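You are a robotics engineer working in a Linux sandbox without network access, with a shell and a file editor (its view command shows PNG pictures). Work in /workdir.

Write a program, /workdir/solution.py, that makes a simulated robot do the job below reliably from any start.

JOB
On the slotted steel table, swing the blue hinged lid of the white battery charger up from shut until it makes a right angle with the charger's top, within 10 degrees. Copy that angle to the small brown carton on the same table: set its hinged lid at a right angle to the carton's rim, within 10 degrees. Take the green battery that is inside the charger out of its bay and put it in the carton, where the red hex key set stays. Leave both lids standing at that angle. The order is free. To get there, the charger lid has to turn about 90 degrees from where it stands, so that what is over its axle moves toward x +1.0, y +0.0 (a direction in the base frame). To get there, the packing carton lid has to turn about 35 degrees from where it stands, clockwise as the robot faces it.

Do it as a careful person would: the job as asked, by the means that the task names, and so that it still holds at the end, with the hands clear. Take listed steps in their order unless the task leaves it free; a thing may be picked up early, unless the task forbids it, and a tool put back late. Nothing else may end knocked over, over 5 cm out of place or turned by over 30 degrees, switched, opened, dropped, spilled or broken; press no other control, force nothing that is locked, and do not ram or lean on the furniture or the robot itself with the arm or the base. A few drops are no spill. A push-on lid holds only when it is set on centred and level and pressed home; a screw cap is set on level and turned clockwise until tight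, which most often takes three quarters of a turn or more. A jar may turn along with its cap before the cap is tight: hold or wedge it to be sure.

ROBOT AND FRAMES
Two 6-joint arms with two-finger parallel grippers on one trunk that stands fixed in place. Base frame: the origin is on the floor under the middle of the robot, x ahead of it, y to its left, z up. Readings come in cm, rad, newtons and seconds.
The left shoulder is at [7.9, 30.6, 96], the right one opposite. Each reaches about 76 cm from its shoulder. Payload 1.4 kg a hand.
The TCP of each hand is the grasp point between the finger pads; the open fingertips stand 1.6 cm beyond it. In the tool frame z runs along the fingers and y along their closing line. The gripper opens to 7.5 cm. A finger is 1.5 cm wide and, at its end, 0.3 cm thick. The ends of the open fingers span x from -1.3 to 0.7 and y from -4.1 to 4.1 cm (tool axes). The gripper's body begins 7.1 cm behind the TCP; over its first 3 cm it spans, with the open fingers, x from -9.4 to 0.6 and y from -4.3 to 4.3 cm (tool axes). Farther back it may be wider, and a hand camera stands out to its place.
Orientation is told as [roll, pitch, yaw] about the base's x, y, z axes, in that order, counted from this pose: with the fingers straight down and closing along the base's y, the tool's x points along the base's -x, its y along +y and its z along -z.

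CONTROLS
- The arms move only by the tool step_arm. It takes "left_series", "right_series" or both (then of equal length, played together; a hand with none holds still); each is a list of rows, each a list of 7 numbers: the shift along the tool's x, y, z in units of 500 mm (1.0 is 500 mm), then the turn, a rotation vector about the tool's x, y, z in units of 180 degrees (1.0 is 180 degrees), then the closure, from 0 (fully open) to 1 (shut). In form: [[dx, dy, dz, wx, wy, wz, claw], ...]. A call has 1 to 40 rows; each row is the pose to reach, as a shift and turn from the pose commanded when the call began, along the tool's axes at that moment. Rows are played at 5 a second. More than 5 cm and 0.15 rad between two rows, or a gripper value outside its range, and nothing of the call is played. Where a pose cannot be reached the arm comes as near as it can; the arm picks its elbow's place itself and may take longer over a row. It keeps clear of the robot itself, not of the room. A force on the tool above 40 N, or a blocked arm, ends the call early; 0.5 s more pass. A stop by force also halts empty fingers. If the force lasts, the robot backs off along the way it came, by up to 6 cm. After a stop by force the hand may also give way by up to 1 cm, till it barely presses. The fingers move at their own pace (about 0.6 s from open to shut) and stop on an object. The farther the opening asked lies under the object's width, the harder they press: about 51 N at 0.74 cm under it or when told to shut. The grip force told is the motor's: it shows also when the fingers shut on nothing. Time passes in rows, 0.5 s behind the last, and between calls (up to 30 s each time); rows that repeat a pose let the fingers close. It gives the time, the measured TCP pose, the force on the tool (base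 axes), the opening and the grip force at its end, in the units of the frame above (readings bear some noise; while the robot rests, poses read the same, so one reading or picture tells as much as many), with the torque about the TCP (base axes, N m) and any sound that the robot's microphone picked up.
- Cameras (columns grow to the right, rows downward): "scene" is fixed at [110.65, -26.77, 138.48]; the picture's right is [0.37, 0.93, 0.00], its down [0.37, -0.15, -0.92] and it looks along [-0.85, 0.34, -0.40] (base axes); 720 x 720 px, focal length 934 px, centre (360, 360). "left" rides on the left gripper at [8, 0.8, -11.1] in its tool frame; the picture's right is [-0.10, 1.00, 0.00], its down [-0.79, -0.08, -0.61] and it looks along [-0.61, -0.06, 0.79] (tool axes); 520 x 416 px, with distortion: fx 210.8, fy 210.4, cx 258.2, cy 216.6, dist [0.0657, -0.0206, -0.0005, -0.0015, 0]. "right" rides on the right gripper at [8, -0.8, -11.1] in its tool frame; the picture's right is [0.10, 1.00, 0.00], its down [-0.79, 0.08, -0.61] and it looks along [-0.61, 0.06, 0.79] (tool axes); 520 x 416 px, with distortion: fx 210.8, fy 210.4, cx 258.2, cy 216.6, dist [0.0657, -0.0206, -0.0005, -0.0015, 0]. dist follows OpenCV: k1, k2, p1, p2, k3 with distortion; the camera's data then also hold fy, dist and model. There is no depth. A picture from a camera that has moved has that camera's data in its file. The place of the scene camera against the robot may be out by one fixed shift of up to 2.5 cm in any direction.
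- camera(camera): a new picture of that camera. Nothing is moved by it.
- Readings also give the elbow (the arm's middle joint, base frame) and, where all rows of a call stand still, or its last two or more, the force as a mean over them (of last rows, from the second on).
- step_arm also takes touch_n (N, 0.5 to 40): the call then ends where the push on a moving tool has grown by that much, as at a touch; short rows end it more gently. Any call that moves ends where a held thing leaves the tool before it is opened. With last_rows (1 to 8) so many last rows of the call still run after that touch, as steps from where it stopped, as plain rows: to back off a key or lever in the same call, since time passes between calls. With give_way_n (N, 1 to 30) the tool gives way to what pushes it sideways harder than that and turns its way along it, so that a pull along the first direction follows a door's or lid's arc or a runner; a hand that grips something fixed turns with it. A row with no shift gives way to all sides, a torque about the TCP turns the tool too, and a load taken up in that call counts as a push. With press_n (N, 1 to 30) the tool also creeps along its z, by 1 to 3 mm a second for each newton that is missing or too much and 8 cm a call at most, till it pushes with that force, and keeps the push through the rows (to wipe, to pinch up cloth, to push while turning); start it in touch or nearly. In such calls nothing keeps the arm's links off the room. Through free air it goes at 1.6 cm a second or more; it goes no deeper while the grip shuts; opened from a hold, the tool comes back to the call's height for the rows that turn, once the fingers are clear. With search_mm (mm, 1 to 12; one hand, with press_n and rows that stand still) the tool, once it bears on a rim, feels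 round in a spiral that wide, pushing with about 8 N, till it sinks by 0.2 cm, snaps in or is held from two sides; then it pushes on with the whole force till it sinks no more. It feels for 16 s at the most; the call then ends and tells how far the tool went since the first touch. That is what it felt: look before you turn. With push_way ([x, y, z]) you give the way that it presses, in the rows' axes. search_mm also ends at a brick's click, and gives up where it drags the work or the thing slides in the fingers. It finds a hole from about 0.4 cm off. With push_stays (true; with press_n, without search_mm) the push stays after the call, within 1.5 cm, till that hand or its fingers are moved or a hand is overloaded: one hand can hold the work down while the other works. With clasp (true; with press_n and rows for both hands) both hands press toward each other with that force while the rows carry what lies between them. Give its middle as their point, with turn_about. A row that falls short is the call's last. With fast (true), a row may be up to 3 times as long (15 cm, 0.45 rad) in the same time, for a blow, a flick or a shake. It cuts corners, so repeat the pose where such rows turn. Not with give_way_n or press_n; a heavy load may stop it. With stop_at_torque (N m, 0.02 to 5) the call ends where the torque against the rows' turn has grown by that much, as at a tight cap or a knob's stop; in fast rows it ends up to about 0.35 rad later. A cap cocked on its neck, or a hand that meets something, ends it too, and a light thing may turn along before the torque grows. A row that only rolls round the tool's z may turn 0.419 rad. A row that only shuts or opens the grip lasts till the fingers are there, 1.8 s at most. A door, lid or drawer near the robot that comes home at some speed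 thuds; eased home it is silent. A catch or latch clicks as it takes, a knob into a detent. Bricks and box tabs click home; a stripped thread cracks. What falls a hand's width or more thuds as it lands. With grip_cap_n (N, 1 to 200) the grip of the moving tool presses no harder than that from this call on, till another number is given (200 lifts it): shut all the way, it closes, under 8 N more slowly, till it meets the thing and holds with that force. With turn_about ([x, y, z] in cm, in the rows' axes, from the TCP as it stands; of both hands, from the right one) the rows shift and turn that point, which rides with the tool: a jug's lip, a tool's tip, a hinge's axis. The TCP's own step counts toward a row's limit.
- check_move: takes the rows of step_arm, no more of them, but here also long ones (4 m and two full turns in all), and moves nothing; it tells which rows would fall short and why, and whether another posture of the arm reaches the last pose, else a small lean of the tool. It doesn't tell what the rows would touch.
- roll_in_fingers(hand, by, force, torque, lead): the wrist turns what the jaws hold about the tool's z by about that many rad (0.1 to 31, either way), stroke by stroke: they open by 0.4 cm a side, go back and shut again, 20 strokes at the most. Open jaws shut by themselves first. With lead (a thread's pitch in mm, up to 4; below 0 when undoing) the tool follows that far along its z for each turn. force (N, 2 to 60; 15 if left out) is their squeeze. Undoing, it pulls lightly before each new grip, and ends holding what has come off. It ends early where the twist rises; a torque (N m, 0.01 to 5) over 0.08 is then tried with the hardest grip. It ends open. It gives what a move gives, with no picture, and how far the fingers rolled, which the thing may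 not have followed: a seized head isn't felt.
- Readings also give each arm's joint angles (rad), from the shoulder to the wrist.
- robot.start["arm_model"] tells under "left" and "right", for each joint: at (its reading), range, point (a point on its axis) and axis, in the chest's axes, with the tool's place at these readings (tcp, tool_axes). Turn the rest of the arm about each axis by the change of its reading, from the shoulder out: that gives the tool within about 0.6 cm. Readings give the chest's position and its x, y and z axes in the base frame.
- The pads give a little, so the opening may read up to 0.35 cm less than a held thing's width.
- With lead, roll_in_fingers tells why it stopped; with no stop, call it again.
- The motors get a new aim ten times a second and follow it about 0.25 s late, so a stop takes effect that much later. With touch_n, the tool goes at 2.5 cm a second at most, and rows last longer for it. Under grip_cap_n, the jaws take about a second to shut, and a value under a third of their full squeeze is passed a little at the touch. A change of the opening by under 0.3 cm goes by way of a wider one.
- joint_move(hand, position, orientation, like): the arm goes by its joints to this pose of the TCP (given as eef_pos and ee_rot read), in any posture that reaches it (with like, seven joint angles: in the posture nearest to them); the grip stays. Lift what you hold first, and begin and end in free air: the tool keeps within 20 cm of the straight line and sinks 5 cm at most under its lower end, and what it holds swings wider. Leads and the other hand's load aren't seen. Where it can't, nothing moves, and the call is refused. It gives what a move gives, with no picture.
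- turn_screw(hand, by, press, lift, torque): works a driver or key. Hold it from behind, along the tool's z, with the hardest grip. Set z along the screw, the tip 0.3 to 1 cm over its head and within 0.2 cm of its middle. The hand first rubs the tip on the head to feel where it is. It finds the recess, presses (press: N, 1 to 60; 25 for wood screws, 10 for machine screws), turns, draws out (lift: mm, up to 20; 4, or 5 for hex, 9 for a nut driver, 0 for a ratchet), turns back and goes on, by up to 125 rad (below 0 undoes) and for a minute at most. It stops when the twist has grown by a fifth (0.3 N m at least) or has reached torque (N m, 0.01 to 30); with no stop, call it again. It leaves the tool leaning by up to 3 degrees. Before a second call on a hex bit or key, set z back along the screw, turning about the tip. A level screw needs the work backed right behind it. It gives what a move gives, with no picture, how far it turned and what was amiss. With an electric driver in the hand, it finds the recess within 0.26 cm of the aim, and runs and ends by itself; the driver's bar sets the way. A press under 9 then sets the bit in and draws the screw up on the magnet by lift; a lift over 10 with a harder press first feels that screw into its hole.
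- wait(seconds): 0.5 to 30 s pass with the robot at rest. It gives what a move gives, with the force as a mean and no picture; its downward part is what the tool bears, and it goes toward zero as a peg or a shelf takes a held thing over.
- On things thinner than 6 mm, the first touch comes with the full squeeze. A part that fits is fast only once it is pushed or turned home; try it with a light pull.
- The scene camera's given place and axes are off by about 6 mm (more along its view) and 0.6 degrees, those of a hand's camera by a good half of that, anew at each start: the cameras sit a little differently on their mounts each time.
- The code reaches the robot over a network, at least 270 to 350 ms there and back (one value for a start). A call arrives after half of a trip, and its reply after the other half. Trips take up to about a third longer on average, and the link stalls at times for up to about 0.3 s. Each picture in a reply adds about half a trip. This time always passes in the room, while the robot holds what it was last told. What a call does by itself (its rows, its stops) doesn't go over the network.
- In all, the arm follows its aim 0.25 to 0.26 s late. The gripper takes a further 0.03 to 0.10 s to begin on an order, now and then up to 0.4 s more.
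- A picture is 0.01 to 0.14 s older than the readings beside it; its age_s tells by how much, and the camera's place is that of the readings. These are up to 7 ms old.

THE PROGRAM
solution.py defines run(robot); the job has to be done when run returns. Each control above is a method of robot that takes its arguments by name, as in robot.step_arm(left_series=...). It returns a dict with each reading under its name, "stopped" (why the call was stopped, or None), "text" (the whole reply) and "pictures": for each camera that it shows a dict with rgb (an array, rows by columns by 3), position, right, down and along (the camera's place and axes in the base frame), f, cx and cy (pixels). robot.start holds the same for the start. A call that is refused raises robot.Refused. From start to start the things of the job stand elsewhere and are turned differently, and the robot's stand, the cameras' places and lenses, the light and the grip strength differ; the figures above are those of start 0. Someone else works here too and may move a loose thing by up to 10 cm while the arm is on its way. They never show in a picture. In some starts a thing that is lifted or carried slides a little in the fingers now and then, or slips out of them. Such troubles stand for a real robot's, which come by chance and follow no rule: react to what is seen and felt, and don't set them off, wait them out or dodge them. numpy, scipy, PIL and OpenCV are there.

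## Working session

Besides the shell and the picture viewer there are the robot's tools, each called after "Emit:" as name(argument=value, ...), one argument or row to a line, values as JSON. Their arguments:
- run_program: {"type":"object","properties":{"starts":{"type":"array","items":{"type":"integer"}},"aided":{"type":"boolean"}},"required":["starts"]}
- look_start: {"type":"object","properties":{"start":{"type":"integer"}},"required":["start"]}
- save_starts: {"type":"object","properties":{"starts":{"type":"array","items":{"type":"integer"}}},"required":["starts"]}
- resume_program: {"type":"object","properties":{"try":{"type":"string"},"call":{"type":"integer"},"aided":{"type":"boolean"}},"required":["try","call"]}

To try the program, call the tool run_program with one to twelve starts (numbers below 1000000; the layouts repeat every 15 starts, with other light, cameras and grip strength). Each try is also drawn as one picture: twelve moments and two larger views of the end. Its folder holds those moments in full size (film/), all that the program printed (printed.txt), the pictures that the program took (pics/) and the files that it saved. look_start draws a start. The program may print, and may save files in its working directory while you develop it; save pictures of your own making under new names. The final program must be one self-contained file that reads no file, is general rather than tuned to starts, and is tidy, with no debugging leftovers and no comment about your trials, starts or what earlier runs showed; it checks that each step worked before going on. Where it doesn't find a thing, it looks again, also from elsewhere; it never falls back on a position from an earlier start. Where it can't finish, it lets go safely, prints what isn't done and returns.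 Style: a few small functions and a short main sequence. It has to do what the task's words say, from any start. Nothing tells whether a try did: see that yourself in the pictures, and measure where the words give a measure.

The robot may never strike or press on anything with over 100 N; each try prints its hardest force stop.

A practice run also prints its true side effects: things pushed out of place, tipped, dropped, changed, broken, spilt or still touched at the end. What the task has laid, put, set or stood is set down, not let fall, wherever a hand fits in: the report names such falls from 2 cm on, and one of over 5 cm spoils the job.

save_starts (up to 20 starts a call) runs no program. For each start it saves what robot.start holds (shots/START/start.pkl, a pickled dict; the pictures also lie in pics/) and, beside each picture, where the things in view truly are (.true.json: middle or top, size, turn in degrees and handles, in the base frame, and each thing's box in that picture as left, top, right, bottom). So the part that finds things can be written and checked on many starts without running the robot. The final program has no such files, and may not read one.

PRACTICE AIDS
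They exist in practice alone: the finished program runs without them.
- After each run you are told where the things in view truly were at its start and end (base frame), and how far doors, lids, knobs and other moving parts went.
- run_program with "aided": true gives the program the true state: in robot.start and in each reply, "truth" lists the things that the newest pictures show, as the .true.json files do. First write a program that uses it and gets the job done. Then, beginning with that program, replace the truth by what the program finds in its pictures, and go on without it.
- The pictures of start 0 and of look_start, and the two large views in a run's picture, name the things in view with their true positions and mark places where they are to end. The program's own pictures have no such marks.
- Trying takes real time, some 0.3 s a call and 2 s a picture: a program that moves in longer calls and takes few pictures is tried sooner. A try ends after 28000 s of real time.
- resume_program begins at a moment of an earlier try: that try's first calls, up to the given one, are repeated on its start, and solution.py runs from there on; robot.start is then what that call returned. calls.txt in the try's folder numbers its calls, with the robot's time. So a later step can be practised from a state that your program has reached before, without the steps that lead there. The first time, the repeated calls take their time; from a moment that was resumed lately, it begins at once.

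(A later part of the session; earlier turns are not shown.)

```bash
cd /workdir/dev; cat p_head.py p_shapes.py p_see.py
```

```text
"""Opens the charger, moves its green battery into the carton and stands both lids upright.

Lengths are in cm and angles in degrees, but for joint angles and rotation vectors (rad).
"""
import itertools
from collections import namedtuple
from contextlib import suppress

import cv2
import numpy as np
from numpy.linalg import norm
from scipy.ndimage import map_coordinates
from scipy.optimize import least_squares
from scipy.spatial import cKDTree
from scipy.spatial.transform import Rotation

TABLE_Z = 85.0
SLOT_PITCH = np.array([1.03, 1.045])
UP = np.array([0.0, 0.0, 1.0])


class Trouble(Exception):
    """A step that did not work."""


# ---------------------------------------------------------------- geometry

def spin(vector):
    return cv2.Rodrigues(np.asarray(vector, float))[0]


def spin_of(matrix):
    return Rotation.from_matrix(matrix).as_rotvec()


def turn(axis, degrees):
    return spin(np.radians(degrees) * np.eye(3)["xyz".index(axis)])


def attitude(yaw, tilt):
    """Tool axes with the fingers raised by tilt from straight down, toward the bearing yaw."""
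    return turn("z", yaw) @ turn("y", 180 - tilt)


def bearing(vector):
    return np.degrees(np.arctan2(vector[1], vector[0]))


def block(xs, ys, zs):
    return np.array(list(itertools.product(xs, ys, zs)), float)


class Pose(namedtuple("Pose", "place axes")):
    def at(self, local):
        return self.place + np.asarray(local, float) @ self.axes.T

    def local(self, points):
        return (points - self.place) @ self.axes

    def moved(self, by):
        return Pose(self.place + by, self.axes)

    def back(self, by):
        return self.moved(-by * self.axes[:, 2])

    def step_to(self, other):
        return np.r_[other.place - self.place, spin_of(other.axes @ self.axes.T)]

    def distance(self, other):
        step = self.step_to(other)
        return max(norm(step[:3]), 30 * norm(step[3:]))


def between(poses, pace):
    """Poses at most pace apart on the way from the first pose through the others."""
    for start, end in zip(poses, poses[1:]):
        step, count = start.step_to(end), int(start.distance(end) / pace) + 1
        for k in range(1, count + 1):
            yield Pose(start.place + step[:3] * k / count, spin(step[3:] * k / count) @ start.axes)


# ---------------------------------------------------------------- the things

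# Blocks (colour, x, y, z) in a frame on the hinge: y runs along it and the shut lid points to -x.
SHAPES = {
    "charger": {
        "colour": "blue", "foot": (-4, 0, -6.7), "yaws": (-25, 0, 25), "angles": (0, 45, 90),
        "body": [("white", (-10.05, 0.45), (-6.5, 6.5), (-6.7, -3.05)),
                 ("white", (-1.15, 0.4), (-5.9, 5.9), (-3.05, -0.3)),
                 ("white", (-0.4, 0.25), (-5.45, 5.45), (-0.25, 0.35)),
                 ("dark", (-9.45, -7.05), (-0.5, 5.0), (-3.1, -3.0))],
        "lid": [("blue", (-6.45, -0.2), (-6, 6), (0.0, 0.35)),
                ("blue", (-6.45, -6.25), (-6, 6), (-2.88, 0.0)),
                ("blue", (-6.25, -1.17), (-6, -5.8), (-2.88, 0.0)),
                ("blue", (-6.25, -1.17), (5.8, 6), (-2.88, 0.0)),
                ("blue", (-7.95, -6.45), (-1.75, 1.75), (0.0, 0.35)),
                ("blue", (-7.0, -6.45), (-5.7, -4.8), (-2.85, -2.45)),
                ("blue", (-7.0, -6.45), (4.8, 5.7), (-2.85, -2.45))],
    },
    "carton": {
        "colour": "brown", "foot": (-5, 0, -6.1), "yaws": range(0, 360, 24), "angles": (90, 125),
        "body": [("brown", (-14.05, -0.05), (-11, 11), (-6.1, -5.8)),
                 ("brown", (-14.05, -13.75), (-11, 11), (-6.1, -0.1)),
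                 ("brown", (-0.35, -0.05), (-11, 11), (-6.1, -0.1)),
                 ("brown", (-14.05, -0.05), (-11, -10.7), (-6.1, -0.1)),
                 ("brown", (-14.05, -0.05), (10.7, 11), (-6.1, -0.1))],
        "lid": [("brown", (-14.05, 0.0), (-11, 11), (-0.1, 0.2)),
                ("brown", (-13.6, -13.4), (-10.4, 10.4), (-1.9, -0.1)),
                ("brown", (-15.6, -14.05), (-1.8, 1.8), (-0.1, 0.2))],
    },
}
BAYS = [(-4.0, 3.0, -3.0), (-4.0, -3.0, -3.0)]

# A battery in a frame at its middle: the corners of its green label and of its pale ends, which may hide some of it,
# and the hand's (yaw, tilt, place) on it.
RIM = np.array([(1.3 * np.cos(a), 1.3 * np.sin(a), 0) for a in np.arange(12) * np.pi / 6])
LABEL, CAP, FOOT = (np.vstack([RIM + z * UP for z in span]) for span in ((-2.4, 1.5), (1.5, 2.5), (-2.5, -2.4)))
STANDING = {"body": [("green", (-1.3, 1.3), (-1.3, 1.3), (-2.5, 2.5))], "lid": [],
            "height": 2.5, "opening": 4.6, "label": LABEL, "ends": [CAP, FOOT],
            "grasps": [(yaw, tilt, (-0.6, 0, 1.8)) for yaw in (0, -8, 8, -25, 25, -50, 50, -70, 70)
                       for tilt in (55, 35, 45)]}
LYING = {"body": [("green", (-3, 3), (-1.3, 1.3), (-1.3, 1.3))], "lid": [],
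         "height": 1.3, "opening": 7.0, "label": (LABEL + 0.45 * UP)[:, ::-1],
         "ends": [(end + 0.45 * UP)[:, ::-1] for end in (CAP, FOOT)],
         "grasps": [(yaw, tilt, tuple(-0.8 * attitude(0, tilt)[:, 2])) for yaw in (0, 180, 90, -90)
                    for tilt in (15, 0, 30, 45)]}


class Thing:
    """Blocks that stand at a pose, some of them on a hinged lid."""

    CORNERS = block((0, 1), (0, 1), (0, 1))
    EDGES = np.array([(a, a | bit) for a in range(8) for bit in (1, 2, 4) if not a & bit])

    def __init__(self, shape, pose, angle=0.0):
        self.shape, self.pose, self.angle = shape, pose, angle
        self.colours = np.array([part[0] for part in shape["body"] + shape["lid"]] + ["none"])
        self.spans = np.array([part[1:] for part in shape["body"] + shape["lid"]], float)
        self.on_lid = np.arange(len(self.spans)) >= len(shape["body"])
        self.part_axes = np.where(self.on_lid[:, None, None], pose.axes @ turn("y", angle), pose.axes)

    def shifted(self, by):
        """A copy moved by (x, y, z, rotation vector, lid angle)."""
        return Thing(self.shape, Pose(self.pose.place + by[:3], spin(by[3:6]) @ self.pose.axes), self.angle + by[6])

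    def corners(self):
        local = self.spans[:, None, :, 0] + self.CORNERS * np.diff(self.spans)[:, None, :, 0]
        return self.pose.place + local @ self.part_axes.transpose(0, 2, 1)

    def coloured(self):
        return self.corners()[self.colours[:-1] == self.shape["colour"]]

    def cast(self, origin, rays):
        """The colour that each ray meets first, and how far off."""
        start, slope = (origin - self.pose.place) @ self.part_axes, rays @ self.part_axes
        cuts = (self.spans - start[..., None])[:, None] / (slope[..., None] + 1e-12)
        enter, leave = cuts.min(3).max(2), cuts.max(3).min(2)
        reach = np.where((enter < leave) & (enter > 0), enter, np.inf)
        return self.colours[np.where(np.isfinite(reach.min(0)), reach.argmin(0), -1)], reach.min(0)

    def gap(self, points):
        """The least distance of any of the points from the thing."""
        local = (points - self.pose.place) @ self.part_axes
        beyond = np.maximum(self.spans[:, None, :, 0] - local, local - self.spans[:, None, :, 1])
        return (norm(np.maximum(beyond, 0), axis=2) + np.minimum(beyond.max(2), 0)).min()


def filled(corners):
    """Points that fill a body with eight corners."""
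    shares = block(*[np.linspace(0, 1, 5)] * 3)[:, None]
    return np.where(Thing.CORNERS, shares, 1 - shares).prod(2) @ corners


def over(thing, points):
    """Which of the points lie over the thing's base."""
    local, (xs, ys, _) = thing.pose.local(points), thing.spans[0]
    return (xs[0] < local[..., 0]) & (local[..., 0] < xs[1]) & (ys[0] < local[..., 1]) & (local[..., 1] < ys[1])


# ---------------------------------------------------------------- pictures

def balanced(rgb):
    """The picture with the commonest pale tint, that of the steel and the walls, made neutral."""
    some = rgb[::4, ::4].reshape(-1, 3)
    some = some[(some.min(1) > 80) & (some.max(1) < 250)]
    tints, white = some / some[:, 1:2], np.array([0.93, 1, 0.9])
    for reach in (0.2, 0.1, 0.06):
        white = np.median([white, *tints[norm(tints - white, axis=1) < reach]], 0)
    return (rgb / white).astype(np.float32)


class View:
    """A picture with its camera and its colour masks."""

    def __init__(self, picture, camera=None, hidden=()):
        axes = spin(spin_of(np.column_stack([picture["right"], picture["down"], picture["along"]])))
        self.camera = camera or Pose(np.array(picture["position"], float), axes)
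        f = picture["f"]
        self.lens = np.array([[f, 0, picture["cx"]], [0, picture.get("fy", f), picture["cy"]], [0, 0, 1]])
        self.dist = np.array(picture.get("dist", np.zeros(5)), float)
        self.rgb = balanced(picture["rgb"])
        log = np.log(cv2.GaussianBlur(self.rgb, (0, 0), 0.7) + 3)
        red, blue = log[..., 0] - log[..., 1], log[..., 2] - log[..., 1]
        green = (red + 0.25 * blue < -0.11) & (red < 0.03) & (blue < -0.12) & (log[..., 1] > 3.5)
        self.masks = {
            "blue": (blue - red > 0.17) & (blue - red < 0.85) & (blue > 0.05) & (red < -0.04),
            "brown": (red > 0.11) & (red < 0.48) & (blue < -0.13) & (blue > -0.7) & (-blue > 0.72 * red),
            "red": (red > 0.55) & (blue > -0.45),
            "green": cv2.morphologyEx(green.view(np.uint8), cv2.MORPH_CLOSE, np.ones((5, 5), np.uint8)) > 0,
            "dark": log[..., 1] < cv2.blur(log[..., 1], (9, 9)) - 0.15,
        }
        self.free = cv2.erode(1 - self.silhouette(hidden), np.ones((9, 9), np.uint8))

    def project(self, points):
        p = self.camera.local(points)
        depth = np.maximum(p[..., 2], 0.3)
        x, y = p[..., 0] / depth, p[..., 1] / depth
        r2 = np.minimum(x * x + y * y, 2.6)
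        k1, k2, p1, p2, k3 = self.dist
        gain = 1 + r2 * (k1 + r2 * (k2 + r2 * k3))
        u = x * gain + 2 * p1 * x * y + p2 * (r2 + 2 * x * x)
        v = y * gain + 2 * p2 * x * y + p1 * (r2 + 2 * y * y)
        return np.stack([u, v], -1) * np.diag(self.lens)[:2] + self.lens[:2, 2] - 0.5

    def rays(self, pixels):
        plain = cv2.undistortPoints(np.reshape(pixels, (-1, 1, 2)) + 0.5, self.lens, self.dist).reshape(-1, 2)
        rays = np.c_[plain, np.ones(len(plain))] @ self.camera.axes.T
        return rays / norm(rays, axis=1, keepdims=True)

    def at_height(self, pixels, z):
        origin, rays = self.camera.place, self.rays(pixels)
        return origin + rays * ((z - origin[2]) / np.minimum(rays[:, 2:], -0.02))

    def pixel_area(self, place):
        """The area, across the line of sight, that a pixel shows at the place."""
        local = self.camera.local(place)
        return max(local[2], 0) ** 3 / norm(local) / self.lens[0, 0] ** 2

    def silhouette(self, bodies, shrink=1):
        """A mask of the convex bodies, each given by its corners."""
        canvas = np.zeros(self.rgb[::shrink, ::shrink].shape[:2], np.uint8)
        for corners in bodies:
            pixels = np.round(8 / shrink * np.clip(self.project(corners), -3000, 3000)).astype(np.int32)
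            cv2.fillConvexPoly(canvas, cv2.convexHull(pixels), 1, shift=3)
        return canvas

    def cover(self, colour, bodies, hidden=(), share=0.45, shrink=1):
        """Pixels of the colour that the bodies cover, less a share of all that they cover."""
        covered = (self.silhouette(bodies, shrink) > self.silhouette(hidden, shrink)) & self.free[::shrink, ::shrink]
        return np.count_nonzero(covered & self.masks[colour][::shrink, ::shrink]) - share * np.count_nonzero(covered)

    def blobs(self, colour, least):
        """Pixels of each patch of a colour, the largest first."""
        mask = cv2.morphologyEx(self.masks[colour] * self.free, cv2.MORPH_OPEN, np.ones((3, 3), np.uint8))
        _, labels, stats, _ = cv2.connectedComponentsWithStats(mask)
        order = 1 + np.argsort(-stats[1:, cv2.CC_STAT_AREA])
        return [np.argwhere(labels == k)[:, ::-1] for k in order[:8] if stats[k, cv2.CC_STAT_AREA] >= least]


def sample(image, pixels):
    return map_coordinates(image, [pixels[..., 1], pixels[..., 0]], output=float, order=1)


def slot_rays(view):
    """Rays to the middles of the table's slots."""
    grey = cv2.GaussianBlur(view.rgb[..., 1], (0, 0), 0.6)
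    steel = cv2.morphologyEx(grey, cv2.MORPH_CLOSE, np.ones((19, 19), np.uint8))
    _, labels, stats, middles = cv2.connectedComponentsWithStats(((grey < 0.62 * steel) & (steel > 80)).view(np.uint8))
    inner = cv2.erode(view.free, np.ones((3, 3), np.uint8), borderValue=0)
    whole = np.bincount(labels[inner == 0], minlength=len(stats)) == 0
    rays, pixels = view.rays(middles), stats[:, cv2.CC_STAT_AREA]
    steep, height = np.maximum(-rays[:, 2], 0.01), view.camera.place[2] - TABLE_Z
    area = pixels * (height / view.lens[0, 0]) ** 2 * (rays @ view.camera.axes[:, 2] / steep) ** 3
    return rays[whole & (steep > 0.33) & (pixels >= 8) & (area > 0.15) & (area < 1.6)]


def level(view):
    """The view, its camera turned and raised till the table's slots make a level, even grid, if they show well."""
    rays, (origin, axes) = slot_rays(view), view.camera
    if len(rays) < 25:
        return view
    rays = rays[np.argsort(rays[:, 2])[:350]]
    to_grid = np.array([[0.5, 0.5], [0.5, -0.5]]) / SLOT_PITCH[:, None]

    def grid(fix):
        turned = rays @ spin(fix[:3]).T
        return turned[:, :2] * ((origin[2] + fix[3] - TABLE_Z) / np.maximum(-turned[:, 2:], 0.05)) @ to_grid

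    def neighbours(fix, count):
        return cKDTree(grid(fix)).query(grid(fix), count + 1)[1][:, 1:]

    def misfit(fix, pairs):
        spots = grid(fix)
        steps = spots[pairs] - spots[:, None]
        return (steps - np.round(steps)).ravel()

    leans, pairs = np.radians([-10, -5, 0, 5, 10]), neighbours(np.zeros(4), 4)
    tries = np.array(list(itertools.product(leans, leans, [0], (-3, -1.5, 0, 1.5, 3))))
    fix = max(tries, key=lambda fix: np.cos(2 * np.pi * misfit(fix, pairs)).sum())
    for count, scale in ((4, 0.1), (8, 0.05), (20, 0.04)):
        pairs = neighbours(fix, count)
        fix = least_squares(misfit, fix, args=(pairs,), loss="cauchy", f_scale=scale, x_scale=[1, 1, 1, 20]).x
    if np.mean(np.abs(misfit(fix, pairs)) < 0.1) > 0.65 and norm(fix[:3]) < 0.28 and abs(fix[3]) < 5:
        view.camera = Pose(origin + fix[3] * UP, spin(fix[:3]) @ axes)
    return view


def outline(view, thing):
    """Points on the visible borders of the thing's colours, with their outward normals in the picture."""
    origin, ends = view.camera.place, thing.corners()[:, thing.EDGES].reshape(-1, 2, 3)
    counts = np.clip(norm(np.diff(view.project(ends), axis=1)[:, 0], axis=1) // 5, 1, 60).astype(int)
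    edge = np.repeat(np.arange(len(ends)), counts)
    run = ends[edge, 1] - ends[edge, 0]
    points = ends[edge, 0] + run * np.concatenate([(np.arange(n) + 0.7) / (n + 0.4) for n in counts])[:, None]
    pixels, far = view.project(points), norm(points - origin, axis=1)
    normals = (view.project(points + 0.001 * run) - pixels)[:, ::-1] * [1, -1]
    normals /= norm(normals, axis=1, keepdims=True) + 1e-12

    def colour_at(offset):
        return thing.cast(origin, view.rays(pixels + offset * normals))[0]

    plus, minus = colour_at(0.4), colour_at(-0.4)
    flip = np.isin(plus, list(view.masks))
    normals[flip] *= -1
    colours = np.where(flip, plus, minus)
    keep = (flip != np.isin(minus, list(view.masks))) & (colour_at(-2.5) == colours) & (colour_at(2.5) != colours)
    keep &= (sample(view.free, pixels) > 0.9) & (view.camera.local(points)[:, 2] > 2)
    keep &= thing.cast(origin, (points - origin) / far[:, None])[1] > far - 0.05
    return points[keep], normals[keep], colours[keep], thing.on_lid[edge[keep] // 12]


def borders(view, pixels, normals, colours, reach):
    """How far out along each normal the colour ends in the picture; nan where it does not."""
    steps = np.arange(-reach - 4, reach + 4.1, 0.5)
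    line = pixels[:, None] + steps[:, None] * normals[:, None]
    rgb = np.stack([sample(view.rgb[..., c], line) for c in range(3)], -1)
    free, match = sample(view.free, line), np.zeros(line.shape[:2])
    for colour in set(colours):
        match[colours == colour] = sample(view.masks[colour].view(np.uint8), line[colours == colour])
    k = np.arange(8, len(steps) - 8)
    contrast = norm(rgb[:, k + 1] - rgb[:, k - 1], axis=2)
    inside = np.max([match[:, k - j] for j in (2, 4, 6)], axis=0)
    outside = np.mean([match[:, k + j] for j in (4, 6, 8)], axis=0)
    score = np.sqrt(contrast) * inside * (1 - outside) * np.minimum(free[:, k + 4], free[:, k - 4])
    score *= (contrast >= np.roll(contrast, 1, 1)) & (contrast > np.roll(contrast, -1, 1))
    rows, best = np.arange(len(score)), 1 + np.argmax((score / (1 + (steps[k] / reach) ** 2))[:, 1:-1], axis=1)
    before, peak, after = (contrast[rows, best + j] for j in (-1, 0, 1))
    offsets = steps[k][best] + 0.25 * (after - before) / np.maximum(2 * peak - before - after, 1e-6)
    return np.where(score[rows, best] > 0.8, offsets, np.nan)


def snap(view, thing, firm=False):
    """Lays the thing's outline on the picture, turning it but little if firm. Gives the thing and how well it fits."""
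    stiffness, total = np.array([1, 1, 15, 400, 400, 200 if firm else 15, 0.1]) ** 2, np.zeros(7)
    for reach in (12, 8, 5, 3, 3, 2):
        points, normals, colours, on_lid = outline(view, thing)
        pixels, arm = view.project(points), points - thing.pose.place
        offsets = borders(view, pixels, normals, colours, reach)
        motions = [*np.eye(3), *(np.cross(axis, arm) for axis in np.eye(3)),
                   np.radians(np.cross(thing.pose.axes[:, 1], arm)) * on_lid[:, None]]
        slopes = np.stack([((view.project(points + 1e-4 * m) - pixels) * normals).sum(1) * 1e4 for m in motions], 1)
        a, b, step = slopes[np.isfinite(offsets)], offsets[np.isfinite(offsets)], np.zeros(7)
        for _ in range(5):
            trusted = a.T / (1 + ((b - a @ step) / (0.35 * reach)) ** 2)
            step = np.linalg.solve(trusted @ a + np.diag(stiffness), trusted @ b - stiffness * total)
        thing, total = thing.shifted(step), total + step
    hits = np.sum(np.abs(b - a @ step) < 1.2)
    sound = hits > max(25, 0.5 * len(points)) and -10 < thing.angle < 140 and abs(total[2]) < 2.5
    return thing, sound * (hits - 0.3 * len(points)) * (1.15 if firm else 1)


def climb(score, start, steps, sizes=(1, 1, 0.5, 0.5, 0.25, 0.25, 0.12)):
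    """The numbers with the best score, by a pattern search from the start in ever shorter steps."""
    best, top = np.array(start, float), score(start)
    for size, move in itertools.product(sizes, np.vstack([np.diag(steps), -np.diag(steps)])):
        while move.any() and (value := score(best + size * move)) > top:
            best, top = best + size * move, value
    return best


def in_workspace(place):
    return 28 < place[0] < 82 and abs(place[1]) < 50


def find(view, shape, guess=None):
    """The thing of this shape, near the guess or else anywhere on the table; None if it does not show."""
    def resting(numbers):
        axes = turn("z", numbers[3])
        return Thing(shape, Pose(numbers[:3] - axes @ shape["foot"], axes), numbers[4])

    def cover(numbers):
        return view.cover(shape["colour"], resting(numbers).coloured(), shrink=3)

    if guess:
        seeds = [(*guess.pose.at(shape["foot"])[:2], TABLE_Z, bearing(guess.pose.axes[:, 0]), guess.angle)]
    else:
        spots = [view.at_height(blob.mean(0), TABLE_Z + 6)[0] - 6 * UP for blob in view.blobs(shape["colour"], 400)]
        choices = itertools.product(filter(in_workspace, spots), shape["yaws"], shape["angles"])
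        seeds = [climb(cover, (*spot, yaw, angle), (3, 3, 0, 0, 0), (1, 0.5)) for spot, yaw, angle in choices]
        seeds = sorted(seeds, key=cover)[-4:]
    fits = [snap(view, resting(seed), bool(guess)) for seed in seeds[-1:]]
    for rise in (0, 1):
        fits += [snap(view, resting(climb(cover, seed, (1.5, 1.5, rise, 6, 10)))) for seed in seeds]
        if any(merit for _, merit in fits):
            return max(fits, key=lambda fit: fit[1])[0]
    return None


def find_keys(view, carton):
    """The red hex key set, which lies across the carton, as a shape in its frame; None if too little of it shows."""
    def lying_at(y):
        return {"body": [("red", (-12.3, -1.7), (y - 2, y + 2), (-5.8, -3.0))], "lid": []}

    places = np.arange(-9, 9.1, 0.3)
    reds = np.array([view.cover("red", Thing(lying_at(y), carton.pose).corners(), share=0) for y in places])
    likely = places[reds >= 0.98 * reds.max()]
    return lying_at(likely.mean()) if reds.max() > 60 and np.ptp(likely) < 2 else None


def greenness(view, battery, floor):
    """Above zero where about half of the battery's label, as far as it stands over the floor, shows green."""
    eye = battery.pose.local(view.camera.place)
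    ends = [battery.pose.at(end) for end in battery.shape["ends"] if (eye - end.mean(0)) @ end.mean(0) > 0]
    return view.cover("green", [np.maximum(battery.pose.at(battery.shape["label"]), (-np.inf, -np.inf, floor))], ends)


def green_spots(view, floor):
    spots = (view.at_height(blob.mean(0), floor + 1.8)[0] for blob in view.blobs("green", 25))
    return list(filter(in_workspace, spots))


def hides(thing, view, spot):
    sight = spot - view.camera.place
    return thing.cast(view.camera.place, sight[None] / norm(sight))[1][0] < norm(sight) - 1


def batteries_in_bays(view, charger):
    """For each bay, how well a battery in it fits the view, and that battery."""
    batteries = [Thing(STANDING, Pose(charger.pose.at(bay), charger.pose.axes)) for bay in BAYS]
    return [(greenness(view, battery, battery.pose.place[2]), battery) for battery in batteries]


def battery_in_carton(view, carton, keys):
    """How much green shows through the carton's mouth beside the keys, and a battery that stands for it."""
    mouth = carton.pose.at(block((-13.7, -0.4), (-10.7, 10.7), [0]))
    green = view.cover("green", [mouth], keys.corners() if keys else [], share=0) * (view.camera.place[2] > mouth[0, 2] + 1)
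    return 0.5 * green, Thing(STANDING, Pose(carton.pose.at((-7, 0, -3.3)), carton.pose.axes))


def loose_battery(view, spot, floor):
    """How well a battery that stands or lies on this floor can fit the green near the spot, and that battery."""
    def fit(shape, yaw, step):
        def resting(numbers):
            return Thing(shape, Pose(np.r_[numbers[:2], floor + shape["height"]], turn("z", numbers[2])))

        def score(numbers):
            return greenness(view, resting(numbers), floor) - 5

        x, y, best_yaw = best = climb(score, (*spot[:2], yaw), (0.4, 0.4, step))
        return score(best), resting((x, y, best_yaw % 180))

    standing, lying = fit(STANDING, 0, 0), max((fit(LYING, yaw, 20) for yaw in range(0, 360, 45)), key=lambda f: f[0])
    return standing if 1.15 * standing[0] + 20 > lying[0] else lying
```

```bash
cd /workdir/dev; cat p_hand.py; cat x_drop.py; cat p_dbg.py
```

```text
# ---------------------------------------------------------------- arms and hands

def hand_parts(opening):
    """Corners of the convex parts of a hand in its tool frame; the first three show in its own camera."""
    finger = np.vstack([block((1.6,), (0.6, -1.2), (0, 0.3)), block((-5.5,), (1.0, -6.3), (0, 2.3))])
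    finger = finger[:, [1, 2, 0]] + [0, opening / 2, 0]
    wide = opening / 2 + 2.3
    return [finger, finger * [1, -1, 1], block((0.9, -9.4), (-5, 5), (-6.5, -10.1)),
            block((-5, -9.4), (-wide, wide), (-4.6, -7)), block((-1.3, -13), (-3, 3), (-11, -21)),
            block((7.5, 11), (-2.7, 2.7), (-10.3, -13.8)), block((-1.3, 8), (-1, 1), (-11.4, -12.6))]


def camera_mount(picture, tool, opening):
    """The hand camera's pose in the tool frame, shifted till the fingers' edges lie where the picture has them."""
    view = View(picture)
    edges = [((0.6, 0.13, 2.0), (0.77, 0.64, -1.46), 5), ((0.77, 0.64, -1.46), (1.07, 2.21, -6.06), 16),
             ((-3.8, 0, -3.0), (-0.99, 0, 1.11), 12), ((-0.99, 0, 1.11), (0.26, 0, 1.66), 3)]
    starts, ends = np.vstack([np.linspace(a, b, 2 * n + 1)[1::2, None] + [np.zeros(3), 1e-3 * np.subtract(b, a)]
                              for a, b, n in edges]).transpose(1, 0, 2) + [0, opening / 2, 0]
    points, ahead = (tool.at(np.vstack([a, b * [1, -1, 1]])) for a, b in ((starts, ends), (ends, starts)))
    normals = (view.project(ahead) - view.project(points))[:, ::-1] * [1, -1]
    normals /= norm(normals, axis=1, keepdims=True)
    grey, shift = np.log(view.rgb[..., 1] + 10), np.zeros(3)
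    for step, count, width in ((0.15, 8, 3), (0.05, 4, 1.5), (0.02, 3, 1)):
        shifts = shift + step * block(*[range(-count, count + 1)] * 3)
        pixels = view.project(points - shifts[:, None])
        contrast = sample(grey, pixels + width * normals) - sample(grey, pixels - width * normals)
        shift = shifts[np.tanh(contrast / 0.3).sum(1).argmax()]
    return Pose(tool.local(view.camera.place + shift), tool.axes.T @ view.camera.axes)


class Arm:
    """Kinematics of the six joints that move."""

    JOINTS = [0, 1, 3, 4, 5, 6]

    def __init__(self, start, side):
        model, chest = start["arm_model"][side], np.array(start["chest position"])
        self.zero, limits, self.axes, pivots = (np.array(model[key])[self.JOINTS]
                                                for key in ("at", "range", "axis", "point"))
        self.low, self.high = limits[:, 0] + [0.05, 0.05, 0.25, 0.05, 0.2, 0.05], limits[:, 1] - 0.05
        self.pivots, self.tool = pivots + chest, Pose(model["tcp"] + chest, spin(spin_of(np.transpose(model["tool_axes"]))))

    def forward(self, joints):
        """The tool's pose and how it changes with each joint."""
        link, axes, pivots = Pose(np.zeros(3), np.eye(3)), [], []
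        for axis, pivot, angle in zip(self.axes, self.pivots, joints - self.zero):
            axes.append(link.axes @ axis)
            pivots.append(link.at(pivot))
            turned = link.axes @ spin(axis * angle)
            link = Pose(pivots[-1] - turned @ pivot, turned)
        tool = Pose(link.at(self.tool.place), link.axes @ self.tool.axes)
        return tool, np.c_[np.cross(axes, tool.place - pivots), axes].T

    def solve(self, pose, joints):
        """Joint angles for the pose, or None."""
        for _ in range(15):
            tool, slopes = self.forward(joints)
            if tool.distance(pose) < 0.005:
                return joints
            step = np.linalg.solve(slopes, tool.step_to(pose))
            joints = np.clip(joints + step / max(1, 2 * np.abs(step).max()), self.low, self.high)
        return None

    def strain(self, joints):
        """A cost that rises toward the joints' limits, and soonest as the elbow stretches."""
        slack = np.minimum(joints - self.low, self.high - joints) * [1, 1, 0.57, 1, 0.8, 1]
        return 600 * max(0, 0.4 - slack.min()) ** 3


class Hand:
    """One hand. Its poses are the real ones: the motors' readings with the sag that its camera last showed."""

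    WRIST = np.array([-4.3, 0, -24])
    FRICTION = np.radians([[-0.15, -0.85, -0.5, -0.55, -0.25, -0.25], [0.15, 0.45, 0.5, 0.55, 0.25, 0.25]])

    def __init__(self, robot, side):
        self.robot, self.side, self.arm = robot, side, Arm(robot.start, side)
        self.lean, self.lift, self.load = np.zeros(3), 0.0, None
        self.claw, self.rising = 0.0, np.zeros(6, int)
        self.note(robot.start)
        self.aim, self.lead = self.read, self.FRICTION.copy()
        self.mount = camera_mount(robot.start["pictures"][side], self.read, self.opening)

    def note(self, reply):
        self.joints = np.array(reply[self.side + "_joint angles"])[Arm.JOINTS]
        self.read, self.opening = self.arm.forward(self.joints)[0], reply[self.side + "_opening"]

    def heading(self, pose):
        return turn("z", bearing(pose.at(self.WRIST) - self.arm.pivots[0]))

    def sagged(self, pose, sign):
        """The pose with the sag, which turns with the arm, added or taken off."""
        axes = spin(sign * self.heading(pose) @ self.lean) @ pose.axes
        return Pose(pose.at(self.WRIST) + sign * self.lift * UP - axes @ self.WRIST, axes)

    @property
    def pose(self):
        return self.sagged(self.read, 1)

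    def solve(self, pose, joints):
        return self.arm.solve(self.sagged(pose, -1), joints)

    def droop(self, joints):
        """How much farther a hand that sags may sink as its elbow comes near to straight."""
        return 20 * max(0, 0.28 + 1.6 * np.sqrt(max(0, self.lean[1])) - joints[2])

    def carried(self):
        """Corners of what the hand holds, in its tool frame."""
        return list(self.load.corners()) if self.load else []

    def glance(self):
        picture, pose = self.robot.camera(camera=self.side)["pictures"][self.side], self.pose
        hidden = [pose.at(part) for part in hand_parts(self.opening)[:3] + self.carried()]
        return level(View(picture, Pose(pose.at(self.mount.place), pose.axes @ self.mount.axes), hidden))

    def look(self):
        """A view from the hand, whose levelling also tells the hand's sag."""
        view = self.glance()
        self.lean = spin_of(view.camera.axes @ (self.read.axes @ self.mount.axes).T) @ self.heading(self.read)
        self.lift += view.camera.place[2] - self.pose.at(self.mount.place)[2]
        view.camera = Pose(self.pose.at(self.mount.place), view.camera.axes)
        return view

    def play(self, aims, **options):
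        aims = list(between([self.aim, *aims], 4))
        for first in range(0, len(aims), 40):
            batch = aims[first:first + 40]
            rows = [np.r_[self.aim.local(aim.place) / 50, spin_of(self.aim.axes.T @ aim.axes) / np.pi, self.claw].tolist()
                    for aim in batch]
            reply = self.robot.step_arm(**{self.side + "_series": rows}, **options)
            self.note(reply)
            self.aim = batch[-1]
            if reply["stopped"] or "out of reach" in reply["text"] or self.read.distance(self.aim) > 6:
                self.halt(reply)
                raise Trouble(f"the {self.side} hand stopped short ({reply['stopped'] or 'out of reach'})")

    def halt(self, reply):
        """Makes the pose that the hand has got to its commanded one."""
        self.aim, self.lead = self.read, self.FRICTION.copy()
        if not reply["stopped"]:
            place, axes, joints = (reply[self.side + key] for key in ("_eef_pos", "_ee_rot", "_joint angles"))
            self.robot.joint_move(hand=self.side, position=place, orientation=axes, like=joints)

    def move(self, poses, pace, free=True):
        """Goes through the poses, leading each joint by its friction, which it learns in free air."""
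        joints, aims = self.joints, []
        for pose in between([self.pose, *poses], pace):
            before, joints = joints, self.solve(pose, joints)
            if joints is None:
                raise Trouble(f"the {self.side} hand cannot reach there")
            self.rising = np.where(np.abs(joints - before) > 0.001, joints > before, self.rising)
            aims.append(self.arm.forward(joints + self.lead[self.rising, range(6)])[0])
        self.play(aims + aims[-1:] * 3)
        if self.load and self.opening < 2:
            raise Trouble(f"the {self.side} hand has lost the battery")
        if free:
            self.lead[self.rising, range(6)] += np.clip(joints - self.joints, -0.008, 0.008)
            self.lead = np.clip(self.lead, self.FRICTION - 0.025, self.FRICTION + 0.025)

    def settle(self, pose, pace=1.0):
        """Goes to the pose through free air and makes up for what it falls short."""
        for _ in range(3):
            self.move([pose], pace)
            if norm(self.pose.place - pose.place) < 0.15:
                return

    def grip(self, opening, force=200):
        self.claw = float(np.clip(1 - opening / 7.5, 0, 1))
        self.play([self.aim] * 7, grip_cap_n=force)

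# practice harness: opens the fingers once in the middle of a carrying move
import zlib
_step = Spy.step_arm
DROP = {}
def step_with_drop(s, **k):
    side = 'left' if 'left_series' in k else 'right'
    rows = k[side + '_series']
    if not DROP:
        rng = np.random.default_rng(zlib.crc32(s.start['pictures']['scene']['rgb'].tobytes()))
        DROP.update(count=0, which=int(rng.choice([2, 3, 3, 3, 3])), at=rng.uniform(0.15, 0.8))
    if HANDS[side].load and 'grip_cap_n' not in k:
        DROP['count'] += 1
        if DROP['count'] == DROP['which']:
            i = int(DROP['at'] * (len(rows) - 4)) + 1
            for r in rows[i:i + 2]: r[6] = 0.5
            print('   ** DROP', DROP, i, len(rows))
    return _step(s, **k)
Spy.step_arm = step_with_drop
HANDS = {}
wrap(Hand, '__init__', lambda h, out, *a: HANDS.update({h.side: h}))


# ================================================================ development only
import pickle, time, traceback
np.set_printoptions(precision=2, suppress=True, linewidth=170)
LOG, LAST = [], {}
_print = print
def print(*a):
    with open('trace.txt', 'a') as f: _print(*a, file=f)
    if not str(a[0]).startswith(('#', '   ')): _print(*a)
def true_thing(T, name):
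    t = {x['name']: x for x in (T['things'] if isinstance(T, dict) else T)}
    lid, body = {'charger': ('charger lid', 'battery charger'), 'carton': ('packing carton lid', 'packing carton')}[name]
    if lid not in t: return None
    yaw = t[body]['yaw'] + 90 if body in t else bearing(t[lid]['axis']) - 90
    return Thing(SHAPES[name], Pose(np.array(t[lid]['pivot']), turn('z', yaw)), t[lid]['now'])
class Spy:
    def __init__(s, robot): s.r, s.start, s.Refused = robot, robot.start, robot.Refused
    def camera(s, **k):
        r = s.r.camera(**k); LAST.update(cam=k['camera'], reply=r, n=LAST.get('n', 0) + 1); return r
    def step_arm(s, **k):
        r = s.r.step_arm(**k); LAST.update(t=r['t'], n=LAST.get('n', 0) + 1, step=r)
        if r['stopped'] or 'reach' in r['text']: print('   !!', r['stopped'], [l for l in r['text'].split('\n') if 'reach' in l])
        for l in r['text'].split('\n'):
            if 'sound' in l or 'heard' in l: print('   ..', l)
        return r
    def joint_move(s, **k):
        LAST['n'] += 1; print('   !! resync'); return s.r.joint_move(**k)
    def __getattr__(s, k): return getattr(s.r, k)
def wrap(cls, name, after):
    f = getattr(cls, name)
    def g(self, *a, **k):
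        out = f(self, *a, **k); after(self, out, *a, **k); return out
    setattr(cls, name, g)
def keep(view, **more):
    view.n = LAST['n']
    LOG.append(dict(n=LAST['n'], cam=LAST['cam'], pic=LAST['reply']['pictures'][LAST['cam']], truth=LAST['reply'].get('truth'), camera=tuple(view.camera), free=view.free, fits=[], **more))
def after_look(h, view):
    LOG[-1].update(camera=tuple(view.camera), pose=tuple(h.pose))
    print(f"#{LAST['n']} t={LAST.get('t')} look {h.side} at", h.pose.place, 'lean', np.degrees(h.lean), 'sag', h.pose.place - h.read.place)
def after_sight(c, thing, name, view, anywhere=True):
    if not anywhere:
        if thing and name == 'carton': LOG[-1]['fits'].append((name, tuple(thing.pose), thing.angle))
        return
    if name == 'battery':
        T = [(x['centre'], x.get('yaw'), x.get('tilt')) for x in LOG[-1]['truth'] or [] if x['name'] == 'rechargeable battery']
        ch = c.things['charger']; LOG[-1]['fits'].append(('charger', tuple(ch.pose), ch.angle))
        if thing: LOG[-1]['battery'] = thing.pose.at(thing.shape['label'])
        print(f"#{view.n}   {LOG[-1]['cam']} battery", *((thing.pose.place, 'standing' if thing.shape is STANDING else f'lying {bearing(thing.pose.axes[:, 0]):.0f}', 'charger', ch.pose.place, f'{ch.angle:.1f}') if thing else ['NOT SEEN']), '| true', T); return
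    T = LOG[-1]['truth'] and true_thing(LOG[-1]['truth'], name)
    if not thing: print(f"#{view.n}   {LOG[-1]['cam']} {name} NOT SEEN"); return
    merit = snap(view, thing)[1]
    LOG[-1]['fits'].append((name, tuple(thing.pose), thing.angle))
    s = f"#{view.n}   {LOG[-1]['cam']} {name} {thing.pose.place} yaw {bearing(thing.pose.axes[:, 0]):.1f} angle {thing.angle:.1f} merit {merit:.0f}"
    if T: s += f"  | true {T.pose.place} yaw {bearing(T.pose.axes[:, 0]):.1f} angle {T.angle}"
    if name == 'carton' and 'keys' in c.things: s += f" keys {c.things['keys'].spans[0, 1]}"
    print(s)
def after_move(h, out, poses, pace, free=True):
    r = LAST['step']
    print(f"#{LAST['n']} t={LAST['t']} move {h.side} pace {pace} to", poses[-1].place, 'err', h.pose.place - poses[-1].place, 'F', r[h.side + '_ft_force'], 'open', h.opening)
wrap(Hand, 'look', after_look); wrap(Hand, 'glance', lambda h, v: keep(v, pose=tuple(h.pose), opening=h.opening)); wrap(Cell, 'overview', lambda c, v: keep(v)); wrap(Cell, 'sight', after_sight); wrap(Hand, 'move', after_move)
wrap(Hand, 'grip', lambda h, out, *a: print(f"#{LAST['n']} grip {h.side}", a, '->', h.opening, LAST['step'][h.side + '_gripper_force']))
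wrap(Cell, 'choose', lambda c, out, *a, **k: print('   chose', out[0].side, str(tuple(out[1])[-4:]).replace('np.float64', '')))
_run = run
def run(robot):
    try: _run(Spy(robot))
    except Exception: print(traceback.format_exc())
    finally: pickle.dump(LOG, open('log.pkl', 'wb'))
```

```bash
cd /workdir/dev; cat p_job.py
```

```text
# ---------------------------------------------------------------- the cell

class Cell:
    """The two hands and what is known of the things on the table."""

    def __init__(self, robot):
        self.robot, self.hands = robot, [Hand(robot, side) for side in ("right", "left")]
        self.things, self.let_go, self.other_greens = {}, None, []
        self.choice, self.failed = (None, None), []

    def overview(self):
        return level(View(self.robot.camera(camera="scene")["pictures"]["scene"]))

    def sight(self, name, view, anywhere=True):
        """The thing as the view shows it, where it last was or else anywhere; None if it does not show."""
        if name == "battery":
            thing = self.find_battery(view)
        else:
            thing = name in self.things and find(view, SHAPES[name], self.things[name])
            thing = thing or anywhere and find(view, SHAPES[name])
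        if thing:
            self.things[name] = thing
        if thing and name == "carton":
            keys = find_keys(view, thing) or "keys" in self.things and self.things["keys"].shape
            self.things.update({"keys": Thing(keys, thing.pose)} if keys else {})
        if self.let_go is None and all(name in self.things for name in SHAPES) and not self.holder():
            self.other_greens += [spot for spot in green_spots(view, TABLE_Z)
                                  if min(self.things[name].gap([spot]) for name in SHAPES) > 3]
        return thing

    def find_battery(self, view):
        """The battery in a bay or, once it has been let go, as the green that fits best near there and is new."""
        charger, carton = (self.sight(name, view, anywhere=False) or self.things[name] for name in SHAPES)
        found, near = batteries_in_bays(view, charger), charger.pose.place
        if self.let_go is not None:
            found, near = found + [battery_in_carton(view, carton, self.things.get("keys"))], self.let_go
            found += [loose_battery(view, spot, floor) for floor in (TABLE_Z + 0.1, charger.pose.at(BAYS[0])[2])
                      for spot in green_spots(view, floor) if over(charger, spot) == (floor > TABLE_Z + 1)
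                      and not (over(carton, spot) or hides(carton, view, spot) or hides(charger, view, spot))
                      and all(norm(spot - old) > 5 for old in self.other_greens)]
        found = [(pixels * view.pixel_area(battery.pose.place), battery) for pixels, battery in found]
        found = [(area / (8 + norm(battery.pose.place - near)), battery) for area, battery in found if area > 0.3]
        return max(found, key=lambda fit: fit[0], default=(0, None))[1]

    def survey(self):
        """Sees where the charger and the carton stand now, if need be through the hands' cameras."""
        view = self.overview()
        unseen = [name for name in SHAPES if not self.sight(name, view) and name not in self.things]
        unseen = [name for name in unseen if not any(self.sight(name, hand.look()) for hand in self.hands)]
        if unseen:
            raise Trouble(f"the {unseen[0]} is not to be seen")
        return view

    def room(self, hand, points, target=None):
        """How far points of the hand would be from the table, the trunk, the other hand and all things but its target."""
        other = self.hands[hand is self.hands[0]].pose.at((-3, 0, -8))
        return min(points[:, 2].min() - TABLE_Z, points[:, 0].min() - 7, norm(points - other, axis=1).min() - 11,
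                   *(thing.gap(points) for name, thing in self.things.items() if name != target))

    def holder(self):
        return next((hand for hand in self.hands if hand.load), None)

    def nearest(self, name):
        """The empty hands, first the one whose shoulder is nearer to the thing."""
        empty = [hand for hand in self.hands if not hand.load]
        return sorted(empty, key=lambda hand: self.things[name].gap([hand.arm.pivots[0]]))

    def cheapest(self, hand, ways, parts, target=None, least=0.0):
        """Of (cost, poses, label), the one that costs least once nearness to things and joint limits is added."""
        best, cloud = (np.inf, None), np.vstack([filled(part) for part in parts])
        for cost, poses, label in sorted(ways, key=lambda way: way[0]):
            joints = hand.joints
            for pose in poses:
                room = self.room(hand, pose.at(cloud), target) if cost < best[0] else least
                joints = hand.solve(pose, joints) if room > least else None
                if joints is None or (room := room - hand.droop(joints)) < least:
                    break
                cost += 6 * max(0, 2.5 - room) ** 3 + hand.arm.strain(joints)
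            else:
                best = (cost, label) if cost < best[0] else best
        return best

    def choose(self, hands, opening, ways, **limits):
        """The hand and the key of the way that suit best; earlier ones are preferred, and those that have not failed."""
        def best_of(hand):
            failed = [key for other, key in self.failed if other is hand]
            handicap = 15 * hands.index(hand) + 5 * len(failed)
            priced = [(handicap + 4 * k / len(ways) + 8 * failed.count(key), ways[key], (hand, key))
                      for k, key in enumerate(ways)]
            return self.cheapest(hand, priced, hand_parts(opening), **limits)

        _, choice = min(map(best_of, hands), key=lambda best: best[0])
        if choice is None:
            raise Trouble("there is no room or reach for the hand")
        self.choice = choice
        return choice

    def travel(self, hand, goal):
        """Takes the shortest way that keeps clear, if need be by drawing up, back or aside at its ends."""
        def detours(pose):
            axes = turn("z", bearing(hand.arm.pivots[0] - pose.place))
            shifts = [(0, 0, 0), (0, 0, 4), (0, 0, 8), (5, 0, 4), (5, 0, 9), (10, 0, 6), (10, 0, 13), (17, 0, 15),
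                      (3, 7, 2), (3, -7, 2)]
            return [pose.back(6)] + [pose.moved(axes @ shift) for shift in shifts]

        ways = [[hand.pose, a, b, goal] for a in detours(hand.pose) for b in detours(goal)]
        ways = [(sum(map(Pose.distance, way, way[1:])), between(way, 2.5), way[1:]) for way in ways]
        _, way = self.cheapest(hand, ways, hand_parts(hand.opening) + hand.carried(), least=-np.inf)
        if way is None:
            raise Trouble(f"the {hand.side} hand has no way there")
        hand.move(way, 2.5)

    def approach(self, name, hands, plan, **limits):
        """Takes a hand to the start of the best way to work on a thing, planning anew till it is seen where thought.

        The plan gives, for a thing, the fingers' opening and the poses of each way. Gives the hand and its way's key.
        """
        for near in (2, 2.5, 3.5, 4):
            opening, ways = plan(self.things[name])
            hand, key = self.choose(hands, opening, ways, **limits)
            if not hand.load and abs(hand.opening - opening) > 0.3:
                hand.grip(opening)
            self.travel(hand, ways[key][0])
            thing = self.sight(name, hand.look())
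            if not thing:
                self.failed.append(self.choice)
                self.survey()
            elif (poses := plan(thing)[1].get(key)) and hand.pose.distance(poses[0]) < near:
                return hand, key
        raise Trouble(f"the {hand.side} hand does not find the {name}")

    def park(self, hand):
        shoulder = hand.arm.pivots[0, 1]
        rest = Pose(np.array([32, 1.2 * shoulder, 103]), attitude(-25 * np.sign(shoulder), 40))
        if hand.pose.distance(rest) > 4:
            self.travel(hand, rest)
        if not hand.load and hand.opening < 7:
            hand.grip(7.5)

    def release(self, hand, opening):
        """Opens the fingers and notes where the battery left them."""
        if hand.load:
            self.let_go, hand.load = hand.pose.at(hand.load.pose.place), None
        hand.grip(opening)


# ---------------------------------------------------------------- the lids

# How a lid is led: how far from the hinge the pads are with it shut and upright, the share of its turn that the hand
# follows, how far it may lag, and the openings to come with and to lead with; then the place along the hinge, the
# hand's yaw and tilt with the lid upright, and how far behind that the hand stands to look.
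Hold = namedtuple("Hold", "radii follow play wide narrow along yaw tilt off")
HOLDS = {
    "charger": [Hold((8.15, 8.35), (60 - tilt) / 90, 9, 6.0, 0.0, 0, 0, tilt, off)
                for tilt in (46, 52, 58) for off in (10, 7)],
    "carton": [Hold((7.5, 7.5), 0.6, 25, 7.5, 3.0 + abs(yaw) / 30, 9.3 * end, -90 * end + yaw, tilt, off)
               for yaw in (0, -15, 15, -28, 28, -40, 40) for tilt in (73, 68, 79) for off in (10, 5) for end in (1, -1)],
}


def hold_pose(hold, thing, angle):
    spot = turn("y", angle) @ (-np.interp(angle, (0, 90), hold.radii), hold.along, 0.15)
    axes = thing.pose.axes @ turn("y", hold.follow * (angle - 90)) @ attitude(hold.yaw, hold.tilt)
    return Pose(thing.pose.at(spot) - axes @ (-0.35, 0, 1.0), axes)


def lookout(hold, thing):
    """A pose behind the hold from which the hand sees the whole thing."""
    place = hold_pose(hold, thing, 90).place + thing.pose.axes @ turn("z", hold.yaw) @ (-hold.off, 0, 2.5)
    return Pose(place, thing.pose.axes @ attitude(hold.yaw, 47))


def lid_way(hold, thing):
    return [hold_pose(hold, thing, angle).back(by) for angle in (thing.angle, 90) for by in (5, 0)]


def lead_lid(cell, name, hand, hold):
    """Leads the lid on, leg by leg, till it is seen to stand upright or no longer follows the hand."""
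    thing = cell.things[name]
    led = angle = thing.angle
    for _ in range(8):
        leg = np.clip(90 - angle, -24, 24)
        hand.move([hold_pose(hold, thing, led + leg * share) for share in (0.25, 0.5, 0.75, 1)], 0.6, free=False)
        cell.things[name] = Thing(thing.shape, thing.pose, angle + leg)
        seen = cell.sight(name, hand.glance()) or cell.sight(name, cell.overview())
        led, angle = led + leg, seen.angle if seen else 90
        if abs(90 - angle) < 2 or abs(led - angle) > hold.play:
            return


def swing_lid(cell, name, hand, hold):
    """Takes the lid loosely between the fingers, leads it and lets go."""
    cell.approach(name, [hand], lambda thing: (hold.wide, {hold: lid_way(hold, thing)}), target=name)
    hand.settle(hold_pose(hold, cell.things[name], cell.things[name].angle))
    hand.grip(hold.narrow, 2.5)
    with suppress(Trouble):
        if hand.opening > 2.5:
            lead_lid(cell, name, hand, hold)
    hand.grip(hold.wide)
    hand.move([hand.pose.back(5)], 1.5)


def stand_lid(cell, name):
    """Swings the lid till it is seen to stand upright with the fingers off it, reaching deeper if it does not stir."""
    def plan(thing):
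        return holds[0].wide, {hold: [lookout(hold, thing), *lid_way(hold, thing)] for hold in holds}

    cell.survey()
    hands, holds, angle = cell.nearest(name), HOLDS[name], np.inf
    for _ in range(5):
        hand, hold = cell.approach(name, hands, plan, target=name)
        before, angle = angle, cell.things[name].angle
        if abs(angle - 90) < 4.5:
            return
        if abs(angle - before) < 5:
            hold = hold._replace(radii=tuple(np.subtract(hold.radii, 0.2)))
        swing_lid(cell, name, hand, hold)
        hands, holds = [hand], [hold]
    raise Trouble(f"the {name}'s lid does not stay upright")


def check_lid(cell, name):
    """Looks at the lid with the hands out of the way, and sets it again if it has left the upright."""
    for hand in cell.hands:
        cell.park(hand)
    thing = cell.sight(name, cell.overview())
    if not thing or abs(thing.angle - 90) > 6.5:
        stand_lid(cell, name)


# ---------------------------------------------------------------- the battery

def seek_battery(cell, hand):
    """Looks for the battery from where the hand is, from above the table and from several sides."""
    def post(yaw, distance, height, tilt):
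        return Pose(np.r_[spot[:2], height] - turn("z", ahead + yaw) @ (distance, 0, 0), attitude(ahead + yaw, tilt))

    battery = cell.sight("battery", hand.look()) or cell.sight("battery", cell.survey())
    spot = cell.things["charger"].pose.place if cell.let_go is None else cell.let_go
    ahead = bearing(spot - hand.arm.pivots[0])
    for distance in (2, 10, 20):
        if not battery:
            keys = itertools.product((0, -35, 35), (distance, distance + 4), (102, 98, 106), (20, 35, 50))
            cell.travel(hand, post(*cell.choose([hand], 7.5, {key: [post(*key)] for key in keys})[1]))
            battery = cell.sight("battery", hand.look())
    if not battery:
        raise Trouble("the battery is not to be seen")
    return battery


def pick_battery(cell):
    """Takes the battery between the pads and lifts it straight out."""
    def grasp(battery, yaw, tilt, place):
        frame = battery.pose.axes @ turn("z", yaw)
        return Pose(battery.pose.place + frame @ place, frame @ attitude(0, tilt))

    def plan(battery):
        holds = {key: grasp(battery, *key) for key in battery.shape["grasps"]}
        ways = {key: [hold.back(5), hold.back(2.5), hold, hold.moved(3.9 * UP)] for key, hold in holds.items()}
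        return battery.shape["opening"], ways

    hands = cell.nearest("charger" if over(cell.things["charger"], cell.things["battery"].pose.place) else "carton")
    hand, key = cell.approach("battery", hands, plan, target="battery", least=-0.4 * len(cell.failed))
    battery = cell.things.pop("battery")
    hand.settle(grasp(battery, *key))
    hand.grip(0, 30)
    if hand.opening < 2.35:
        raise Trouble("the fingers have no good hold of the battery")
    hand.load = Thing(battery.shape, Pose(hand.pose.local(battery.pose.place), hand.pose.axes.T @ battery.pose.axes))
    lifted = hand.pose.moved(3.9 * UP)
    hand.move([lifted], 0.7, free=False)
    hand.move([lifted.back(4)], 1.5)


def put_battery(cell, name, spots, least):
    """Sets the battery down on the best of the spots, given in a thing's frame, that leave the hand that least room."""
    def resting(thing, dip, yaw, spot):
        axes = attitude(bearing(thing.pose.at(spots[0]) - hand.arm.pivots[0]) + yaw, tilt - dip)
        middle, lowest = axes @ hand.load.pose.place, (hand.carried()[0] @ axes[2]).min()
        return Pose(thing.pose.at(spot) - np.r_[middle[:2], lowest], axes)

    def plan(thing):
        free = [tuple(spot) for spot in spots if cell.room(hand, thing.pose.at([spot]) + 3.5 * UP) > 2.9]
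        keys = itertools.product(dips, (0, -15, 15, -30, 30, -45, 45, -60, 60), free)
        return hand.opening + 1.8, {key: [resting(thing, *key).moved(by * UP) for by in (8, 3, 0)] for key in keys}

    cell.survey()
    hand = cell.holder()
    tilt = np.degrees(np.arccos(min(1, -hand.load.pose.axes[2, 2])))
    dips = (0, 7, 13) if hand.load.shape is STANDING else (0, 10, -10, 20)
    _, key = cell.approach(name, [hand], plan, least=least)
    goal = resting(cell.things[name], *key)
    hand.move([goal.moved(0.8 * UP)], 1.0)
    hand.move([goal.moved(-0.15 * UP)], 0.3, free=False)
    cell.release(hand, hand.opening + 1.8)
    hand.move([goal.moved(7.5 * UP)], 1.2)


def stow_battery(cell):
    """Brings the battery into the carton. Where that has failed, it is stood aside first and taken up afresh."""
    again = cell.let_go is not None or cell.holder()
    if again:
        with suppress(Trouble):
            clear_hands(cell)
        recover(cell)
    if not cell.holder():
        if over(cell.things["carton"], seek_battery(cell, cell.nearest("charger")[0]).pose.place):
            return
        pick_battery(cell)
    hand = cell.holder()
    put_battery(cell, "carton", block((-7, -9, -5, -10.5, -3.5), range(-8, 9), [-5.8]), 0.1 if again else 1.2)
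    if not over(cell.things["carton"], seek_battery(cell, hand).pose.place):
        raise Trouble("the battery is not in the carton")


def clear_hands(cell):
    """Stands a battery that is still held on the table beside the charger, and parks the hands."""
    cell.survey()
    if cell.holder():
        inward = -np.sign(cell.things["charger"].pose.place[1])
        put_battery(cell, "charger", block((-9, -6, -3), inward * np.array([17, 14, 20, 11]), [-6.7]), 0.1)
    for hand in cell.hands:
        cell.park(hand)


# ---------------------------------------------------------------- the job

def recover(cell):
    """Opens the hands that hold no battery and draws them back."""
    for hand in cell.hands:
        with suppress(Trouble):
            if hand.load:
                hand.grip(0, 30)
            if hand.claw > 0.1 and not (hand.load and hand.opening > 2):
                cell.release(hand, min(7.5, hand.opening + 2.5))
                hand.move([hand.pose.back(4)], 1.0)
                hand.grip(7.5)
            elif not hand.load:
                cell.park(hand)


def attempt(cell, step, *arguments, tries=4):
    """Does a step, again after each trouble; tells whether it worked."""
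    cell.failed.clear()
    for _ in range(tries):
        try:
            step(cell, *arguments)
            return True
        except (Trouble, cell.robot.Refused) as trouble:
            print(f"{step.__name__}: {trouble}")
            cell.failed.append(cell.choice)
            recover(cell)
    return False


def run(robot):
    cell = Cell(robot)
    opened = attempt(cell, clear_hands) and attempt(cell, stand_lid, "charger")
    stowed = opened and attempt(cell, stow_battery, tries=7)
    attempt(cell, clear_hands)
    attempt(cell, stand_lid, "carton")
    done = {f"standing the {name}'s lid upright": attempt(cell, check_lid, name, tries=2) for name in SHAPES}
    done["putting the battery in the carton"] = stowed
    done["clearing the hands"] = attempt(cell, clear_hands)
    for part in done:
        print("Done:" if done[part] else "Not done:", part)
```

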